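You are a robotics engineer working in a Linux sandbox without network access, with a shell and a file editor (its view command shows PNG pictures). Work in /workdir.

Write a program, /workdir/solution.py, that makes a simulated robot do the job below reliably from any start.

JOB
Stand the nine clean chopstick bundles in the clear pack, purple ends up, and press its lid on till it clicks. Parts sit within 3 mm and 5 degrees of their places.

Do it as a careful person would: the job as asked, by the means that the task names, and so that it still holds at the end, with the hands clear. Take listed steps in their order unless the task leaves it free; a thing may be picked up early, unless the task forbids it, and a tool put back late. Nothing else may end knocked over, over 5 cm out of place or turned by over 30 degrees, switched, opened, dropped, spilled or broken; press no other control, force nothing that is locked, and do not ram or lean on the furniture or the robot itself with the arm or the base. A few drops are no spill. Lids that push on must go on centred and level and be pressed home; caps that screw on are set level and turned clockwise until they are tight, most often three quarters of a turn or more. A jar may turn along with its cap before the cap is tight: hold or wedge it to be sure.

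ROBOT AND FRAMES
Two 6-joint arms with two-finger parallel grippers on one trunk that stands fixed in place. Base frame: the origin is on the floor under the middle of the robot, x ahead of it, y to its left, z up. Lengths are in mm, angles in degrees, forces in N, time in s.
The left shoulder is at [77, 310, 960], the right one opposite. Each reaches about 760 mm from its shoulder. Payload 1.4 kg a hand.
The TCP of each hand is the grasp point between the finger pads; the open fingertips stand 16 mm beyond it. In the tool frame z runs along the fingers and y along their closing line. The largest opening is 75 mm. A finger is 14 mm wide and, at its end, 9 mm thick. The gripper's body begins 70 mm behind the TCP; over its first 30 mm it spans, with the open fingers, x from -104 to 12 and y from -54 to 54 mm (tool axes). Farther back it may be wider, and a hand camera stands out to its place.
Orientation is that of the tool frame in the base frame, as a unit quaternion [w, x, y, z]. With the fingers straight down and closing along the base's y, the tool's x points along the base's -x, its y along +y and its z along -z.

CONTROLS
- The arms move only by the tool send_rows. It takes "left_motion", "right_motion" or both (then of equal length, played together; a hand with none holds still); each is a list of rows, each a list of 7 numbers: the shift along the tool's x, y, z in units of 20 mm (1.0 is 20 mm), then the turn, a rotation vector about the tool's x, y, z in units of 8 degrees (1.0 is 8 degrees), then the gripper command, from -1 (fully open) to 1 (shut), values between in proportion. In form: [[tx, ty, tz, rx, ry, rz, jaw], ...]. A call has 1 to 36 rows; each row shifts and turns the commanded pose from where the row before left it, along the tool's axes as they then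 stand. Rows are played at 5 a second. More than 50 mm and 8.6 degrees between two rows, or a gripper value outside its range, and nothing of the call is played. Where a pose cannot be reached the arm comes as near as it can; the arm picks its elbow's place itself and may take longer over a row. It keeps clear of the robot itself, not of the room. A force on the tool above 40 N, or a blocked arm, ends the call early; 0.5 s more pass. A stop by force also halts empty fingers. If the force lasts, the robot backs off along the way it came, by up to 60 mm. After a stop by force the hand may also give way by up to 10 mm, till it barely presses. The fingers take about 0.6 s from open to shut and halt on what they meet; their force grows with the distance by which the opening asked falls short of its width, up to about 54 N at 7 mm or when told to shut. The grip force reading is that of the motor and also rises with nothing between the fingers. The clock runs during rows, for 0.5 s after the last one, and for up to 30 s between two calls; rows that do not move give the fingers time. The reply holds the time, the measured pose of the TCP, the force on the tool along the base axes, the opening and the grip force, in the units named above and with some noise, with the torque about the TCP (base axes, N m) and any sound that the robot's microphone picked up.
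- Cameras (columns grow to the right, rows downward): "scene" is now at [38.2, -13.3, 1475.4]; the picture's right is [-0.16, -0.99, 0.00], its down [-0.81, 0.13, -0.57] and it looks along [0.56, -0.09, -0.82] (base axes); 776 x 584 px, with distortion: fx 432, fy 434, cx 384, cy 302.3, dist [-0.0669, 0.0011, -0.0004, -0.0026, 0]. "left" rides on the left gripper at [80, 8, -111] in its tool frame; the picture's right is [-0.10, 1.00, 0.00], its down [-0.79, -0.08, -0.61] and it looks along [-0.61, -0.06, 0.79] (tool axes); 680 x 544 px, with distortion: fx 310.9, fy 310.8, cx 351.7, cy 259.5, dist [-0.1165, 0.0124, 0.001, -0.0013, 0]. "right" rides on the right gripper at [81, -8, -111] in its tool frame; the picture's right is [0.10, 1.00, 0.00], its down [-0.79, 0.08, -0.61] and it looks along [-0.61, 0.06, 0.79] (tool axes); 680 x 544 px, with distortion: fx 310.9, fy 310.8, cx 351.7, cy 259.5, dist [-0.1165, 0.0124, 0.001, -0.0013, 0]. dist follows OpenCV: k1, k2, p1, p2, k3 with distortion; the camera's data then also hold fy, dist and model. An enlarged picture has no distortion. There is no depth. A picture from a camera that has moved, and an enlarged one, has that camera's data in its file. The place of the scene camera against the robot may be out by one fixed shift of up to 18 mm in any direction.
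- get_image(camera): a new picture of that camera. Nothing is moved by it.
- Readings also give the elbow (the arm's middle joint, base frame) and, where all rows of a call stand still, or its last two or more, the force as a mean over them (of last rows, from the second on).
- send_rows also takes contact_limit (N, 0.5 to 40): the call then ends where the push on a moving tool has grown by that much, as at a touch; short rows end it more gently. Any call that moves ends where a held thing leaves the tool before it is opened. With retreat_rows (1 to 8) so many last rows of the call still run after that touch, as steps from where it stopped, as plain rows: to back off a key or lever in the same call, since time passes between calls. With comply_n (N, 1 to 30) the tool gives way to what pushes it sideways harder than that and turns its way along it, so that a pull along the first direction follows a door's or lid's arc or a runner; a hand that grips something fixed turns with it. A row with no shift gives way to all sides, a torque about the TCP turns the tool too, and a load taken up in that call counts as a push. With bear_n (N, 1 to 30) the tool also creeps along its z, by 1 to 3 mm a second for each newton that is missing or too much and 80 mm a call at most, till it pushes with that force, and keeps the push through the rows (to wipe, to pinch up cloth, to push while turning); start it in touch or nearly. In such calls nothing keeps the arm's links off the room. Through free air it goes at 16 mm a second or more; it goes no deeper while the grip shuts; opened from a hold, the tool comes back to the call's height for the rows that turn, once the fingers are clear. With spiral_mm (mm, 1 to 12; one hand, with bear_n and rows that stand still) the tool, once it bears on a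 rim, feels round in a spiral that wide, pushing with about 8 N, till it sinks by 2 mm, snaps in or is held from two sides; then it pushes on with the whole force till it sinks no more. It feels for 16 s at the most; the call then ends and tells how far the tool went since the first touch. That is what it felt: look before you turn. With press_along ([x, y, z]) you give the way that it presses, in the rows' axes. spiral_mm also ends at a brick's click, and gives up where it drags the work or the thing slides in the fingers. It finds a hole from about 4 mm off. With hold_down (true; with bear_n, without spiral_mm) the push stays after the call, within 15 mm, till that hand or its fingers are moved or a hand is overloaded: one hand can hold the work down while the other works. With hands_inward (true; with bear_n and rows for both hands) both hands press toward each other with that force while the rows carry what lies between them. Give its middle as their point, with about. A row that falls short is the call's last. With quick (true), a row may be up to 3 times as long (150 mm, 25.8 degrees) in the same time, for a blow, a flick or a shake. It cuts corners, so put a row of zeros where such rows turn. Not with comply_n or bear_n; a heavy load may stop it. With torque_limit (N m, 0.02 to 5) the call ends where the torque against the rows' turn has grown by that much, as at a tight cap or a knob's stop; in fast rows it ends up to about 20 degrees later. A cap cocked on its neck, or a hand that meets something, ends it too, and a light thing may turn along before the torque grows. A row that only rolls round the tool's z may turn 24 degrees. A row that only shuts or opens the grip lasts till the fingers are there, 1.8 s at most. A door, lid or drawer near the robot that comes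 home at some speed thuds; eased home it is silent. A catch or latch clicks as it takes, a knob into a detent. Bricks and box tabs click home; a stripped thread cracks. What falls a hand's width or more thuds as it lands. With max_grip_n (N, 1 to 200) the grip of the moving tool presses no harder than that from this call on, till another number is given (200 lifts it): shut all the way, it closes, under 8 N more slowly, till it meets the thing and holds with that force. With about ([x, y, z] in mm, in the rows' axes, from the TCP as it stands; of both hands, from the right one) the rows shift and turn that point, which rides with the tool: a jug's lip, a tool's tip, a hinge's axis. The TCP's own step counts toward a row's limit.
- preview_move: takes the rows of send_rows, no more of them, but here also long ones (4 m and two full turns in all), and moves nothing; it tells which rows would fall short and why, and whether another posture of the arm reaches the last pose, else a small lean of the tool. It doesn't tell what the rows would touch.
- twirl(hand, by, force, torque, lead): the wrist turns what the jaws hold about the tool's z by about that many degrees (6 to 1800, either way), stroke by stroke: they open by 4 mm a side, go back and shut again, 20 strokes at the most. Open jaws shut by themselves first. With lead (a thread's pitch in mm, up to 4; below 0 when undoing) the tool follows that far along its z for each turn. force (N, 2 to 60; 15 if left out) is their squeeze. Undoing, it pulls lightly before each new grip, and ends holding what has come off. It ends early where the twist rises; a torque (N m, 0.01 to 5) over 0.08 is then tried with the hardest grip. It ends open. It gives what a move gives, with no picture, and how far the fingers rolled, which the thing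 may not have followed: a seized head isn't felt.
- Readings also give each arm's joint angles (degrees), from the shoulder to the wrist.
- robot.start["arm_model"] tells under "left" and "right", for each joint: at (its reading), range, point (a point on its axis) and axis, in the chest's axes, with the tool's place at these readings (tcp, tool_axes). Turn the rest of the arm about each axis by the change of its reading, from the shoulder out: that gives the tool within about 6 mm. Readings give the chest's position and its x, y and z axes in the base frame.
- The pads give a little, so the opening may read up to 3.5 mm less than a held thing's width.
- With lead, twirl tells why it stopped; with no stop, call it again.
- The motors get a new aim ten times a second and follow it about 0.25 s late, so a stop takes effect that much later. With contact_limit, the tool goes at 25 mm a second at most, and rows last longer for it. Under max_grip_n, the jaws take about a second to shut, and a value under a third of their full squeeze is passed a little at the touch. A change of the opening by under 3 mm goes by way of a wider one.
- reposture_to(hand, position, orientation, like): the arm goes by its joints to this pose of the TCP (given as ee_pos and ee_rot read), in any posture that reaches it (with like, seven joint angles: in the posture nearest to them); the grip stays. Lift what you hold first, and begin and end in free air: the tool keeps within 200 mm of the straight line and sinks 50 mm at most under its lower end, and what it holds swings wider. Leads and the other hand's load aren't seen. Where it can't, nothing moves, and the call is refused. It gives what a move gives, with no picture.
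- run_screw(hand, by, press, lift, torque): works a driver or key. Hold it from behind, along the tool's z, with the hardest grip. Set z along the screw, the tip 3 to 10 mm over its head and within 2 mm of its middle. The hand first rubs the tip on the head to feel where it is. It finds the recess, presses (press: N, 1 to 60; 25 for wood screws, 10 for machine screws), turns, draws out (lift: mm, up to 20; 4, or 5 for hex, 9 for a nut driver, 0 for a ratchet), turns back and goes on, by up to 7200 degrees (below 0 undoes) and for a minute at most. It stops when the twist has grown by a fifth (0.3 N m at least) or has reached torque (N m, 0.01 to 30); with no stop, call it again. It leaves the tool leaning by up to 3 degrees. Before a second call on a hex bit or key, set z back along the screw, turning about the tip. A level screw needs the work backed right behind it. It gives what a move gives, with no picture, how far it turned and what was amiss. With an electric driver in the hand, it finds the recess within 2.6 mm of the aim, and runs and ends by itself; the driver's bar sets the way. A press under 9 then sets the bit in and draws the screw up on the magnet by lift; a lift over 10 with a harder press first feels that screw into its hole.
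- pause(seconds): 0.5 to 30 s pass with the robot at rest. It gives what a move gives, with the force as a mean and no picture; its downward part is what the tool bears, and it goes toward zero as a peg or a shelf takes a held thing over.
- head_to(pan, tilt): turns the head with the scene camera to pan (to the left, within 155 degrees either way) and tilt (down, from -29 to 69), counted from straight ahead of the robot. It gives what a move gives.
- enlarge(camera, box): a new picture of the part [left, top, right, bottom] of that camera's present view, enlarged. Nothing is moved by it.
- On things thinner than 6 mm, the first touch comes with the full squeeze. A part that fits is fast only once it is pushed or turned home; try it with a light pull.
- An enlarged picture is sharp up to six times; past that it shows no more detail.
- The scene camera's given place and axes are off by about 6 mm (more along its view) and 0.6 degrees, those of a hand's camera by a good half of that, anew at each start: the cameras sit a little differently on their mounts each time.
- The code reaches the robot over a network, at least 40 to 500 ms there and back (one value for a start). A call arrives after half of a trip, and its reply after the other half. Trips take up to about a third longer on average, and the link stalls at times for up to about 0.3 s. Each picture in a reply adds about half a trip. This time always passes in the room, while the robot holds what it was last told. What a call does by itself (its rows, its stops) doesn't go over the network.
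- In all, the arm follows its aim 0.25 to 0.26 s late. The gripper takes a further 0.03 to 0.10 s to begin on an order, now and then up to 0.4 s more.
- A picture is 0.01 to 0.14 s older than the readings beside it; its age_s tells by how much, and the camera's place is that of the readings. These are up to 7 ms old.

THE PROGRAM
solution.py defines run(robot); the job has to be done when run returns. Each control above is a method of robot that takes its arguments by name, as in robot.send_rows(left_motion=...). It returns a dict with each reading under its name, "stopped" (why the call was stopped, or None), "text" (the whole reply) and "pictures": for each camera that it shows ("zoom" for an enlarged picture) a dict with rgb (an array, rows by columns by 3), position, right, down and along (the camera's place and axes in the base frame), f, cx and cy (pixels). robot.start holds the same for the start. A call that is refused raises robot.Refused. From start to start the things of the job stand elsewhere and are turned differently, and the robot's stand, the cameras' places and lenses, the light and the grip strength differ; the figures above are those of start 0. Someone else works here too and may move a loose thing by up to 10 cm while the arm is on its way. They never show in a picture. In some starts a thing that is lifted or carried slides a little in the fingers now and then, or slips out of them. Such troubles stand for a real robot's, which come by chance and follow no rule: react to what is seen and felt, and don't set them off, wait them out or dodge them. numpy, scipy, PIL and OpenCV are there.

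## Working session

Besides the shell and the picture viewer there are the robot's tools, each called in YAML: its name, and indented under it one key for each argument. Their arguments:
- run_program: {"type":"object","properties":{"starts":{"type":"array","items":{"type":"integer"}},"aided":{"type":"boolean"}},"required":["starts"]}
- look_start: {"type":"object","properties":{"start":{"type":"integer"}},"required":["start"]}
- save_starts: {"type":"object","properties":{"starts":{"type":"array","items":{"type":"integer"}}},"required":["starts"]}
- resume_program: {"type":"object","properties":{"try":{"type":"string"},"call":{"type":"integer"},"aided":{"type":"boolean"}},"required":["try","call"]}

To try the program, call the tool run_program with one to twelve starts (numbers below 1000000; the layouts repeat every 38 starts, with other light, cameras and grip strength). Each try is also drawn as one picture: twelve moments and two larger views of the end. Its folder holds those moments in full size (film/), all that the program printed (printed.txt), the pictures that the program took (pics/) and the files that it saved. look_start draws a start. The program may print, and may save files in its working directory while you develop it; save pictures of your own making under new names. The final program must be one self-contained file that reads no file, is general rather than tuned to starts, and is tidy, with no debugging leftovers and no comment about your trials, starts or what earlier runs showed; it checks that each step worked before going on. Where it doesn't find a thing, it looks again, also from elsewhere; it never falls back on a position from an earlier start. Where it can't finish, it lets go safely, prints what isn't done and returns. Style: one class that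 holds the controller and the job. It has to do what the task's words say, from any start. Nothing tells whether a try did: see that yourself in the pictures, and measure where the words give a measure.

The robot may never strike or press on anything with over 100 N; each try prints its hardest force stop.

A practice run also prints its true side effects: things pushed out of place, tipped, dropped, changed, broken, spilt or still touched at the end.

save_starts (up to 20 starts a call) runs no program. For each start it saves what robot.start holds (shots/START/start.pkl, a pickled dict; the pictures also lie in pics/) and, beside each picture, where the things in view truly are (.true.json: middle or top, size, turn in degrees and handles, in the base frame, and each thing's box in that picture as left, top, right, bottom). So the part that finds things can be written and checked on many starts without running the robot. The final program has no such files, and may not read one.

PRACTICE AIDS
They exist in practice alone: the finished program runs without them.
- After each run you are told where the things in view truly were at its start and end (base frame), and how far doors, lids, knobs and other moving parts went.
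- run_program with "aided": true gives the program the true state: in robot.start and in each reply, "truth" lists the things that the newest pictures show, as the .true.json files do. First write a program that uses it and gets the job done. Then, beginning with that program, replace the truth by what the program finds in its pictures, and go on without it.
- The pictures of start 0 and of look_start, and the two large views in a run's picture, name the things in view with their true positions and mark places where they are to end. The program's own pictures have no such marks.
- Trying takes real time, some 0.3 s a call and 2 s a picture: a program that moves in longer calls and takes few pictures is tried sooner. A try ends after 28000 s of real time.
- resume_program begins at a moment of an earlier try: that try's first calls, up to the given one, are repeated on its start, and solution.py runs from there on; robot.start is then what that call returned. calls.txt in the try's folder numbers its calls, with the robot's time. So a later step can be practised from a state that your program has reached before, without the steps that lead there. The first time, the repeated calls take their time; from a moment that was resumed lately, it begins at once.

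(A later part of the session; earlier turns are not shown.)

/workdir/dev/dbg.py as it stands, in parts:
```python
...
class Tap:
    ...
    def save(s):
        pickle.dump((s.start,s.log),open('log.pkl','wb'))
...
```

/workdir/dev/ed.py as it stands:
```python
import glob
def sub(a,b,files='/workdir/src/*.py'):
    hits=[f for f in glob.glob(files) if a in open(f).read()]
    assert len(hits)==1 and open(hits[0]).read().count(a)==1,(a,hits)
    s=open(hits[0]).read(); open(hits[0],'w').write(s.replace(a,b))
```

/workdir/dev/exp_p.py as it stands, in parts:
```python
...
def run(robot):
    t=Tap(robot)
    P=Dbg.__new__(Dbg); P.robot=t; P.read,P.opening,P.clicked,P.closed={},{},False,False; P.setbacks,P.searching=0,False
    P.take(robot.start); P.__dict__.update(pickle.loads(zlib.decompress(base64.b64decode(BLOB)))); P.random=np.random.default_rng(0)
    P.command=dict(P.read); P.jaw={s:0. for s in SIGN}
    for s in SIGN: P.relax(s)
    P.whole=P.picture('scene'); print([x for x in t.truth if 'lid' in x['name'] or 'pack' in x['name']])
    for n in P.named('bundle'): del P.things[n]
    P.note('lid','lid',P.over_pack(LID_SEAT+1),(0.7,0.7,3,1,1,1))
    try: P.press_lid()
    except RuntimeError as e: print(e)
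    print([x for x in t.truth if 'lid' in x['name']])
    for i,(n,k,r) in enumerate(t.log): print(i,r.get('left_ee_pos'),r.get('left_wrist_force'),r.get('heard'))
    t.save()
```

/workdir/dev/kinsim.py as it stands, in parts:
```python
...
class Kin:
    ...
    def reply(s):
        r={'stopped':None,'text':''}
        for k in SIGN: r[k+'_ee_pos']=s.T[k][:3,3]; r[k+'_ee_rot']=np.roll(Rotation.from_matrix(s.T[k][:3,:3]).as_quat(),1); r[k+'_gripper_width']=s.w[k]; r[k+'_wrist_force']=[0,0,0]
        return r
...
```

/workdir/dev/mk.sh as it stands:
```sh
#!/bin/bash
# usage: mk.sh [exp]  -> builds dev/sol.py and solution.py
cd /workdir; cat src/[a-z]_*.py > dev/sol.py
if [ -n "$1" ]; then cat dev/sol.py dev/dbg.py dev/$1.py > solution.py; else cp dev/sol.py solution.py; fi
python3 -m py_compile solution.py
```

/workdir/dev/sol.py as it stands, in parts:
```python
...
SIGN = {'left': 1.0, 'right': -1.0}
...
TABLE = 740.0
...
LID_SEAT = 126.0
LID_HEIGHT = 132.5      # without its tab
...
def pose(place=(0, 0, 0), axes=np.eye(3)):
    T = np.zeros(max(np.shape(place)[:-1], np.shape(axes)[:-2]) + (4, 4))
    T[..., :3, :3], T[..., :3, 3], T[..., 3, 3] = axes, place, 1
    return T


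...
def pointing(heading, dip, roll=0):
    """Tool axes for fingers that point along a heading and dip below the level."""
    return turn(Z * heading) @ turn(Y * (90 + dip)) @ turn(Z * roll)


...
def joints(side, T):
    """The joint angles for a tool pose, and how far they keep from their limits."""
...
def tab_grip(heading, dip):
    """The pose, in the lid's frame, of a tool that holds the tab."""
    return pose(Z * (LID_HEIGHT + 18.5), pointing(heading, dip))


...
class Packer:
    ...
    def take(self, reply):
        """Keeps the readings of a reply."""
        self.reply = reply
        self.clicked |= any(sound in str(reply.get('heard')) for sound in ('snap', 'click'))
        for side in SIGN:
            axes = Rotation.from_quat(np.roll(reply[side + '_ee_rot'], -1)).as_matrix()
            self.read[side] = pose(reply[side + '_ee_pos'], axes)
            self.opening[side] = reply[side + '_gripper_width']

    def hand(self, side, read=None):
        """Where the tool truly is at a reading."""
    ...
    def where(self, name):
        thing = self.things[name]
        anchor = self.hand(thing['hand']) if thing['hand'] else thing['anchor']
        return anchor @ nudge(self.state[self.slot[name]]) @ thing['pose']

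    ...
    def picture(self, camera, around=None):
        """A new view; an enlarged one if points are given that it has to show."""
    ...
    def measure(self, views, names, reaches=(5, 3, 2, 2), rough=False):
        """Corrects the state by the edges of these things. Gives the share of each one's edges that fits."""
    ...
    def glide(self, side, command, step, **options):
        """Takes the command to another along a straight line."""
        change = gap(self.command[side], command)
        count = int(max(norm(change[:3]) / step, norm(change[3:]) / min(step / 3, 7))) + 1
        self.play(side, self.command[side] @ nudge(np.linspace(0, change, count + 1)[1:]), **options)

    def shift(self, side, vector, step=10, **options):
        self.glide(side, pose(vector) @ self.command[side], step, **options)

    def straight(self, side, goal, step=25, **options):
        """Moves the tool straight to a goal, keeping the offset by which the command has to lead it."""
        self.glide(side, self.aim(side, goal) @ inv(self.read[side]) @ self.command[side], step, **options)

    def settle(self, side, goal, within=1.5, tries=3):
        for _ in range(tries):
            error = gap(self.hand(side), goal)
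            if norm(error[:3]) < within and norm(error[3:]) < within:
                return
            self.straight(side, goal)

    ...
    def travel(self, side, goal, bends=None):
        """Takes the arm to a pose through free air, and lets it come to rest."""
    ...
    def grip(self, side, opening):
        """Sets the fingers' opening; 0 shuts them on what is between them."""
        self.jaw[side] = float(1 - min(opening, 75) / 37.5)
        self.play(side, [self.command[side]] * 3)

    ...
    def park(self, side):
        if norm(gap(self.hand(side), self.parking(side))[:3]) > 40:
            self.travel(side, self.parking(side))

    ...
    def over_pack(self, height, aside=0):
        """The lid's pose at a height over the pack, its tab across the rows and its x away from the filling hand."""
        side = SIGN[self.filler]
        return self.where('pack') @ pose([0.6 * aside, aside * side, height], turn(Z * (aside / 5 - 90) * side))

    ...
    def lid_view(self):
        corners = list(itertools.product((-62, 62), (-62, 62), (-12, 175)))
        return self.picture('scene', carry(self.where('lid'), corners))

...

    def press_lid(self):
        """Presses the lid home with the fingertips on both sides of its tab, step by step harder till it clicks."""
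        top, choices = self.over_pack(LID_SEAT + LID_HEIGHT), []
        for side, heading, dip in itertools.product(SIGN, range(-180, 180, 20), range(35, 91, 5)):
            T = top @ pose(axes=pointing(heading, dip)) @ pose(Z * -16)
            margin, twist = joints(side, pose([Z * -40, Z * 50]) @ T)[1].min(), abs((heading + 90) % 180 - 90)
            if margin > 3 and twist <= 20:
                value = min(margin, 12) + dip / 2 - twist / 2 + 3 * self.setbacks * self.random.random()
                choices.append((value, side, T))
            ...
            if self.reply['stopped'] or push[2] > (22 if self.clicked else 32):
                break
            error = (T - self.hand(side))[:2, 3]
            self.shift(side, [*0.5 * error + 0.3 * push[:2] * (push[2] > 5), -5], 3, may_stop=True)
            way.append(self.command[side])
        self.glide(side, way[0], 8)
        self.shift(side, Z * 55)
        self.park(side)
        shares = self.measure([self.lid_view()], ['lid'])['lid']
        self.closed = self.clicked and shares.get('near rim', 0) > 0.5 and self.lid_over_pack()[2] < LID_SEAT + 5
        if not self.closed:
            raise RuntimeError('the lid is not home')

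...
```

```bash
cd /workdir/dev; export OMP_NUM_THREADS=1; cp plain_032.py ../solution.py; python3 - <<'E'
from sol import *
for px in (335,385,435,485,497):
  for py in (-160,-100,-50,0,20,50,62):
    top=pose([px,py,TABLE+LID_SEAT+LID_HEIGHT]); o=[]
    for tw in (0,10,20,30,45,60,75,90):
        best=(0,)
        for side in SIGN:
          for h in {90+tw,90-tw,-90+tw,-90-tw}:
            for dip in range(30,91,5):
                T=top@pose(axes=pointing(h,dip))@pose(Z*-16)
                m=joints(side,pose([Z*-40,Z*45])@T)[1].min()
                if m>4 and dip>best[0]: best=(dip,side[0],round(m))
        o.append('%d:%s'%(tw,''.join(map(str,best[:2]))))
    print(px,py,*o)
E
```

```text
335 -160 0:60r 10:70r 20:70r 30:75r 45:75r 60:75r 75:75r 90:75r
335 -100 0:65r 10:70r 20:75r 30:75r 45:75r 60:75r 75:75r 90:70r
335 -50 0:65r 10:70r 20:70r 30:70r 45:75r 60:70r 75:70r 90:70r
335 0 0:65l 10:65l 20:70l 30:70l 45:70l 60:70l 75:65l 90:65l
335 20 0:65l 10:70l 20:70l 30:70l 45:70l 60:70l 75:70l 90:65l
335 50 0:65l 10:70l 20:70l 30:70l 45:75l 60:70l 75:70l 90:70l
335 62 0:65l 10:70l 20:70l 30:75l 45:75l 60:75l 75:70l 90:70l
385 -160 0:50r 10:65r 20:70r 30:70r 45:75r 60:75r 75:75r 90:75r
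385 -100 0:60r 10:65r 20:70r 30:70r 45:70r 60:70r 75:70r 90:70r
385 -50 0:60r 10:65r 20:65r 30:70r 45:70r 60:70r 75:70r 90:65r
385 0 0:60l 10:60l 20:65l 30:65l 45:65l 60:65l 75:65l 90:60l
385 20 0:60l 10:65l 20:65l 30:65l 45:70l 60:70l 75:65l 90:65l
385 50 0:60l 10:65l 20:65l 30:70l 45:70l 60:70l 75:70l 90:65l
385 62 0:60l 10:65l 20:70l 30:70l 45:70l 60:70l 75:70l 90:65l
435 -160 0:30l 10:55r 20:65r 30:65r 45:70r 60:70r 75:70r 90:70r
435 -100 0:50r 10:60r 20:65r 30:65r 45:70r 60:70r 75:70r 90:65r
435 -50 0:50r 10:60r 20:60r 30:65r 45:65r 60:65r 75:65r 90:60r
435 0 0:50l 10:55l 20:60l 30:60l 45:60l 60:60l 75:60l 90:55l
435 20 0:50l 10:55l 20:60l 30:60l 45:65l 60:65l 75:60l 90:60l
435 50 0:50l 10:60l 20:60l 30:65l 45:65l 60:65l 75:65l 90:60l
435 62 0:50l 10:60l 20:60l 30:65l 45:65l 60:65l 75:65l 90:65l
485 -160 0:0 10:45r 20:55r 30:60r 45:65r 60:65r 75:65r 90:65r
485 -100 0:35r 10:50r 20:55r 30:60r 45:60r 60:65r 75:65r 90:60r
485 -50 0:40r 10:50r 20:55r 30:55r 45:60r 60:60r 75:60r 90:55r
485 0 0:35l 10:45l 20:50l 30:50l 45:55l 60:55l 75:50l 90:50l
485 20 0:40l 10:45l 20:50l 30:55l 45:55l 60:55l 75:55l 90:50l
485 50 0:40l 10:50l 20:55l 30:55l 45:60l 60:60l 75:60l 90:55l
485 62 0:40l 10:50l 20:55l 30:55l 45:60l 60:60l 75:60l 90:55l
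497 -160 0:0 10:45r 20:55r 30:60r 45:60r 60:65r 75:65r 90:65r
497 -100 0:30r 10:45r 20:55r 30:55r 45:60r 60:60r 75:60r 90:60r
497 -50 0:35r 10:45r 20:50r 30:55r 45:55r 60:55r 75:55r 90:55r
497 0 0:35l 10:40l 20:45l 30:50l 45:50l 60:50l 75:50l 90:45l
497 20 0:35l 10:45l 20:50l 30:50l 45:55l 60:55l 75:55l 90:50l
497 50 0:35l 10:45l 20:50l 30:55l 45:55l 60:55l 75:55l 90:55l
497 62 0:35l 10:45l 20:50l 30:55l 45:55l 60:60l 75:55l 90:55l
```

```bash
cd /workdir/dev; export OMP_NUM_THREADS=1; python3 - <<'E'
s=open('exp_p.py').read()
head=s[:s.index("    try: P.press_lid()")]
open('exp_p.py','w').write(head+'''
    def lid(tag):
        P.picture('scene'); print(tag,[(x['centre'],x['yaw'],x['tilt'],x['foot_top_z']) for x in t.truth if 'lid' in x['name']])
    side='left'; top=P.over_pack(LID_SEAT+LID_HEIGHT)
    # a shallow press, as far as the old rule goes and beyond
    T=pose(top[:3,3],pointing(-90,35))@pose(Z*-16)
    P.grip(side,34); P.travel(side,pose(Z*50)@T); P.settle(side,pose(Z*45)@T,2); P.straight(side,pose(Z*8)@T,6); P.settle(side,pose(Z*6)@T,2,2)
    c0=P.command[side]
    for i in range(32):
        push=np.array(P.reply[side+'_wrist_force']); error=(T-P.hand(side))[:2,3]
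        P.shift(side,[*0.5*error+0.3*push[:2]*(push[2]>5),-5],3,may_stop=True)
        if i>17 and i%2: print(i,P.reply['left_wrist_force'],P.reply.get('heard'),P.reply['stopped']); lid('')
        elif P.reply.get('heard'): print(i,P.reply['heard'])
        if P.reply['stopped']: break
    P.glide(side,c0,8); P.shift(side,Z*55); lid('after shallow press')
    P.park(side); side='right'
    T=P.where('lid')@tab_grip(0,8)
    P.grip(side,36); P.travel(side,pose(Z*50)@T); P.settle(side,pose(Z*45)@T,2); P.straight(side,T,4); P.settle(side,T,2,2); P.grip(side,0); print(P.opening); lid('gripped')
    for i in range(14):
        P.shift(side,Z*8,3,may_stop=True); print(i,P.reply['right_ee_pos'],P.reply['right_wrist_force'],P.reply.get('heard'),P.reply['stopped']); lid('')
        if P.reply['stopped']: break
    t.save()
''')
E
./mk.sh exp_p
```

```text
(no output)
```

resume_program:
  try: "032_start222"
  call: 488
  aided: true

```text
start 222: the program ran to its end; ended at 1086 s after 89 calls; force stops 0; side effects: shop lid is still touched; picture: runs/035_start222/film.png
truly, at the start (base frame, mm): chopstick bundle middle [592.0, 164.0, 752.0], turned -87.0 degrees; chopstick bundle middle [557.0, 216.0, 752.0], turned -91.0 degrees; chopstick bundle middle [483.0, 281.0, 752.0], turned -88.0 degrees; chopstick bundle middle [507.0, 336.0, 752.0], turned -87.0 degrees; chopstick bundle middle [500.0, 393.0, 752.0], turned -88.0 degrees; chopstick bundle middle [561.0, -50.0, 752.0], turned -81.0 degrees; chopstick bundle middle [514.0, -173.0, 752.0], turned -90.0 degrees; chopstick bundle middle [561.0, -229.0, 752.0], turned -90.0 degrees; chopstick bundle middle [515.0, -310.0, 752.0], turned -74.0 degrees; clear lid middle [662.0,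 59.0, 822.0], turned -97.0 degrees; blue chopstick rest middle [420.0, -475.0, 748.0], turned -6.0 degrees; yellow chopstick rest middle [420.0, -405.0, 748.0], turned 5.0 degrees; scrap tray middle [435.0, 645.0, 752.0], turned -90.0 degrees; thumb nut middle [560.0, 525.0, 747.0], turned -90.0 degrees; thumb nut middle [560.0, 575.0, 747.0], turned -90.0 degrees; black chopstick middle [600.0, -445.0, 758.0], turned 0.0 degrees
truly, at the end (base frame, mm): chopstick bundle middle [453.0, 20.0, 872.0], turned 90.0 degrees; chopstick bundle middle [516.0, 51.0, 872.0], turned 90.0 degrees; chopstick bundle middle [482.0, 51.0, 872.0], turned -90.0 degrees; chopstick bundle middle [483.0, 19.0, 872.0], turned 90.0 degrees; chopstick bundle middle [451.0, 51.0, 872.0], turned -90.0 degrees; chopstick bundle middle [514.0, 82.0, 872.0], turned -90.0 degrees; chopstick bundle middle [515.0, 18.0, 872.0], turned -90.0 degrees; chopstick bundle middle [483.0, 81.0, 872.0], turned 90.0 degrees; chopstick bundle middle [451.0, 81.0, 872.0], turned 90.0 degrees; clear lid middle [480.0, 53.0, 1044.0], turned -90.0 degrees; clear pack middle [484.0, 50.0, 818.0], turned -90.0 degrees; scrap tray middle [435.0, 645.0, 752.0], turned -90.0 degrees; spoilt bundle middle [533.0, -124.0, 752.0], turned -89.0 degrees; thumb nut middle [560.0, 525.0, 747.0], turned -90.0 degrees; thumb nut middle [560.0, 575.0, 747.0], turned -90.0 degrees
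[{'name': 'clear lid', 'centre': [485.0, 50.0, 949.0], 'size': [104.0, 104.0, 165.0], 'yaw': -90.0, 'tilt': 0, 'foot_top_z': [866.0, 1031.0]}]
19 [-1.4, 0.2, 21.3] None None
 [([486.0, 50.0, 949.0], -90.0, 0, [866.0, 1031.0])]
21 [-2.3, 0.5, 23.0] None None
 [([486.0, 50.0, 949.0], -90.0, 0, [866.0, 1031.0])]
23 [-1.9, 0.9, 24.7] None None
 [([486.0, 50.0, 949.0], -90.0, 0, [866.0, 1031.0])]
25 [-2.5, 0.4, 26.7] None None
 [([486.0, 50.0, 949.0], -90.0, 0, [866.0, 1031.0])]
27 [-4.0, 0.8, 28.0] None None
 [([486.0, 50.0, 949.0], -90.0, 0, [866.0, 1031.0])]
29 [-4.5, 0.3, 29.3] None None
 [([486.0, 50.0, 949.0], -90.0, 0, [866.0, 1031.0])]
31 [-1.1, 0.4, 1.0] None stopped in row 2 (left hand): the arm was blocked (hand on something outside); the commanded pose is now the measured one
 [([486.0, 50.0, 949.0], -90.0, 0, [866.0, 1031.0])]
after shallow press [([486.0, 50.0, 949.0], -90.0, 0, [866.0, 1031.0])]
{'left': 33.9, 'right': 2.6}
gripped [([483.0, 50.0, 949.0], -90.0, 0, [866.0, 1032.0])]
0 [489.1, 45.3, 1008.1] [0.6, 0.0, -2.0] None None
 [([483.0, 50.0, 949.0], -90.0, 0, [866.0, 1032.0])]
1 [488.4, 45.5, 1008.8] [0.8, 1.0, -3.3] None None
 [([483.0, 50.0, 949.0], -90.0, 1, [866.0, 1033.0])]
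2 [488.4, 45.8, 1009.9] [0.5, 1.4, -6.1] None None
 [([482.0, 52.0, 950.0], -90.0, 1, [866.0, 1034.0])]
3 [490.5, 46.7, 1020.9] [-1.0, -0.5, -1.5] pop None
 [([483.0, 52.0, 962.0], -90.0, 1, [878.0, 1045.0])]
4 [490.3, 46.7, 1029.7] [-0.2, 0.0, -0.7] None None
 [([483.0, 52.0, 970.0], -90.0, 1, [887.0, 1054.0])]
5 [488.2, 46.1, 1037.4] [0.6, 0.0, -0.3] None None
 [([479.0, 52.0, 978.0], -90.0, 2, [893.0, 1062.0])]
6 [488.9, 46.5, 1045.4] [0.6, 0.4, -0.8] None None
 [([480.0, 52.0, 986.0], -90.0, 2, [902.0, 1070.0])]
7 [488.8, 46.3, 1053.4] [0.5, -0.5, -1.0] None None
 [([479.0, 52.0, 994.0], -90.0, 2, [909.0, 1079.0])]
8 [488.8, 46.2, 1060.6] [-0.2, 0.5, -0.7] None None
 [([480.0, 52.0, 1001.0], -90.0, 2, [917.0, 1085.0])]
9 [488.7, 46.5, 1068.8] [-0.1, 1.0, -1.6] None None
 [([479.0, 52.0, 1009.0], -90.0, 2, [925.0, 1094.0])]
10 [489.7, 46.8, 1078.5] [0.4, 0.6, -1.2] None None
 [([480.0, 53.0, 1019.0], -90.0, 2, [934.0, 1103.0])]
11 [488.9, 46.6, 1084.6] [1.1, -0.2, -0.7] None None
 [([480.0, 53.0, 1025.0], -90.0, 2, [940.0, 1109.0])]
12 [489.4, 46.9, 1094.7] [0.0, 0.4, -0.6] None None
 [([480.0, 53.0, 1035.0], -90.0, 2, [951.0, 1120.0])]
13 [489.3, 46.7, 1103.9] [-0.5, -0.6, -0.2] None None
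 [([480.0, 53.0, 1044.0], -90.0, 2, [960.0, 1129.0])]
```

```bash
cd /workdir/dev; export OMP_NUM_THREADS=1; python3 - <<'E'
from ed import sub
sub("""        self.clicked |= any(sound in str(reply.get('heard')) for sound in ('snap', 'click'))
""","""        heard = str(reply.get('heard'))
        self.clicked = (self.clicked or 'snap' in heard or 'click' in heard) and 'pop' not in heard
""")
sub('''        """Keeps the readings of a reply."""''','''        """Keeps the readings of a reply, and whether the lid has clicked and not popped off since."""''')
s=open('../src/h_lid.py').read()
a=s.index("    def press_lid(self):"); b=s.index("        shares = self.measure([self.lid_view()], ['lid'])['lid']\n        self.closed")
new='''    def pressing_pose(self):
        """A hand, its steep pose with the fingertips on the lid on both sides of the tab, and its opening."""
        top, choices = self.over_pack(LID_SEAT + LID_HEIGHT), []
        for side, heading, twist, dip in itertools.product(SIGN, (0, 180), range(-40, 41, 10), range(35, 91, 5)):
            T = top @ pose(axes=pointing(heading + twist, dip)) @ pose(Z * -16)
            margin = joints(side, pose([Z * -40, Z * 50]) @ T)[1].min()
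            if margin > 4:
                value = min(margin, 10) + dip - abs(twist) / 2 + 3 * self.setbacks * self.random.random()
                choices.append((value, side, T, max(34, 18 + 0.9 * abs(twist))))
        if not choices:
            raise RuntimeError('no hand reaches over the lid')
        return max(choices, key=lambda choice: choice[0])[1:]

    def press_lid(self):
        """Presses the lid home, step by step harder till it clicks."""
        side, T, opening = self.pressing_pose()
        self.grip(side, opening)
        self.travel(side, pose(Z * 50) @ T)
        self.settle(side, pose(Z * 45) @ T, 2)
        self.straight(side, pose(Z * 8) @ T, 6)
        self.settle(side, pose(Z * 6) @ T, 2, 2)
        above, idle = self.command[side], np.array(self.reply[side + '_wrist_force'])
        for _ in range(36):
            push = self.reply[side + '_wrist_force'] - idle
            if self.reply['stopped'] or push[2] > (14 if self.clicked else 32):
                break
            error = (T - self.hand(side))[:2, 3]
            self.shift(side, [*0.5 * error + 0.3 * push[:2] * (push[2] > 5), -5], 3, may_stop=True)
        self.glide(side, above, 8)
        self.shift(side, Z * 55)
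        self.park(side)
'''
open('../src/h_lid.py','w').write(s[:a]+new+s[b:])
E
./mk.sh; python3 - <<'E'
from sol import *
class Q(Packer):
    def __init__(s): s.setbacks=0; s.random=np.random.default_rng(0)
    def where(s,n): return s.T
P=Q()
for px in (325,385,435,485,497):
  o=[]
  for py in (-162,-100,-50,0,20,62):
    P.T=pose([px,py,TABLE]); P.filler='left'
    side,T,op=P.pressing_pose(); z=T[:3,2]
    o.append('%s dip%d head%d op%d m%d'%(side[0],np.degrees(np.arcsin(-z[2]))+.5,np.degrees(np.arctan2(z[1],z[0])).round(),op,joints(side,pose([Z*-40,Z*50])@T)[1].min()))
  print(px,' | '.join(o))
E
```

```text
325 r dip70 head70 op36 m6 | r dip65 head90 op34 m6 | r dip65 head90 op34 m7 | l dip65 head-90 op34 m7 | l dip65 head-90 op34 m7 | l dip65 head-90 op34 m7
385 r dip65 head70 op36 m8 | r dip65 head80 op34 m5 | r dip60 head90 op34 m5 | l dip55 head-90 op34 m11 | l dip60 head-90 op34 m5 | l dip65 head-80 op34 m5
435 r dip60 head70 op36 m8 | r dip60 head70 op36 m10 | r dip60 head70 op36 m10 | l dip55 head-80 op34 m9 | l dip55 head-80 op34 m10 | l dip55 head-80 op34 m11
485 r dip60 head60 op45 m7 | r dip55 head70 op36 m8 | r dip55 head60 op45 m12 | l dip45 head-80 op34 m6 | l dip45 head-80 op34 m11 | l dip50 head-80 op34 m5
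497 r dip60 head50 op54 m11 | r dip55 head60 op45 m14 | r dip50 head70 op36 m10 | l dip40 head-80 op34 m13 | l dip40 head-80 op34 m17 | l dip50 head-70 op36 m12
```

```bash
cd /workdir/dev; export OMP_NUM_THREADS=1; python3 - <<'E'
from ed import sub
sub("value = min(margin, 10) + dip - abs(twist) / 2 + 3","value = min(margin, 12) + dip - abs(twist) / 3 + 3")
E
./mk.sh; python3 - <<'E'
from sol import *
class Q(Packer):
    def __init__(s): s.setbacks=0; s.random=np.random.default_rng(0)
    def where(s,n): return s.T
P=Q()
for px in (325,385,435,485,497):
  o=[]
  for py in (-162,-100,-50,0,20,62):
    P.T=pose([px,py,TABLE]); P.filler='left'
    side,T,op=P.pressing_pose(); z=T[:3,2]
    o.append('%s dip%d head%d op%d m%d'%(side[0],np.degrees(np.arcsin(-z[2]))+.5,np.degrees(np.arctan2(z[1],z[0])).round(),op,joints(side,pose([Z*-40,Z*50])@T)[1].min()))
  print(px,' | '.join(o))
E
./mk.sh exp_h
```

```text
325 r dip70 head70 op36 m6 | r dip70 head80 op34 m6 | r dip65 head80 op34 m12 | l dip65 head-80 op34 m11 | l dip65 head-80 op34 m11 | l dip65 head-80 op34 m11
385 r dip65 head60 op45 m12 | r dip65 head70 op36 m10 | r dip60 head80 op34 m12 | l dip60 head-80 op34 m11 | l dip60 head-80 op34 m11 | l dip60 head-80 op34 m12
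435 r dip65 head50 op54 m11 | r dip60 head70 op36 m10 | r dip60 head70 op36 m10 | l dip55 head-80 op34 m9 | l dip55 head-80 op34 m10 | l dip60 head-70 op36 m10
485 r dip60 head50 op54 m13 | r dip60 head50 op54 m12 | r dip55 head60 op45 m12 | l dip50 head-60 op45 m16 | l dip50 head-70 op36 m11 | l dip55 head-60 op45 m15
497 r dip60 head50 op54 m11 | r dip55 head60 op45 m14 | r dip55 head50 op54 m12 | l dip45 head-70 op36 m15 | l dip50 head-60 op45 m14 | l dip50 head-70 op36 m12
```

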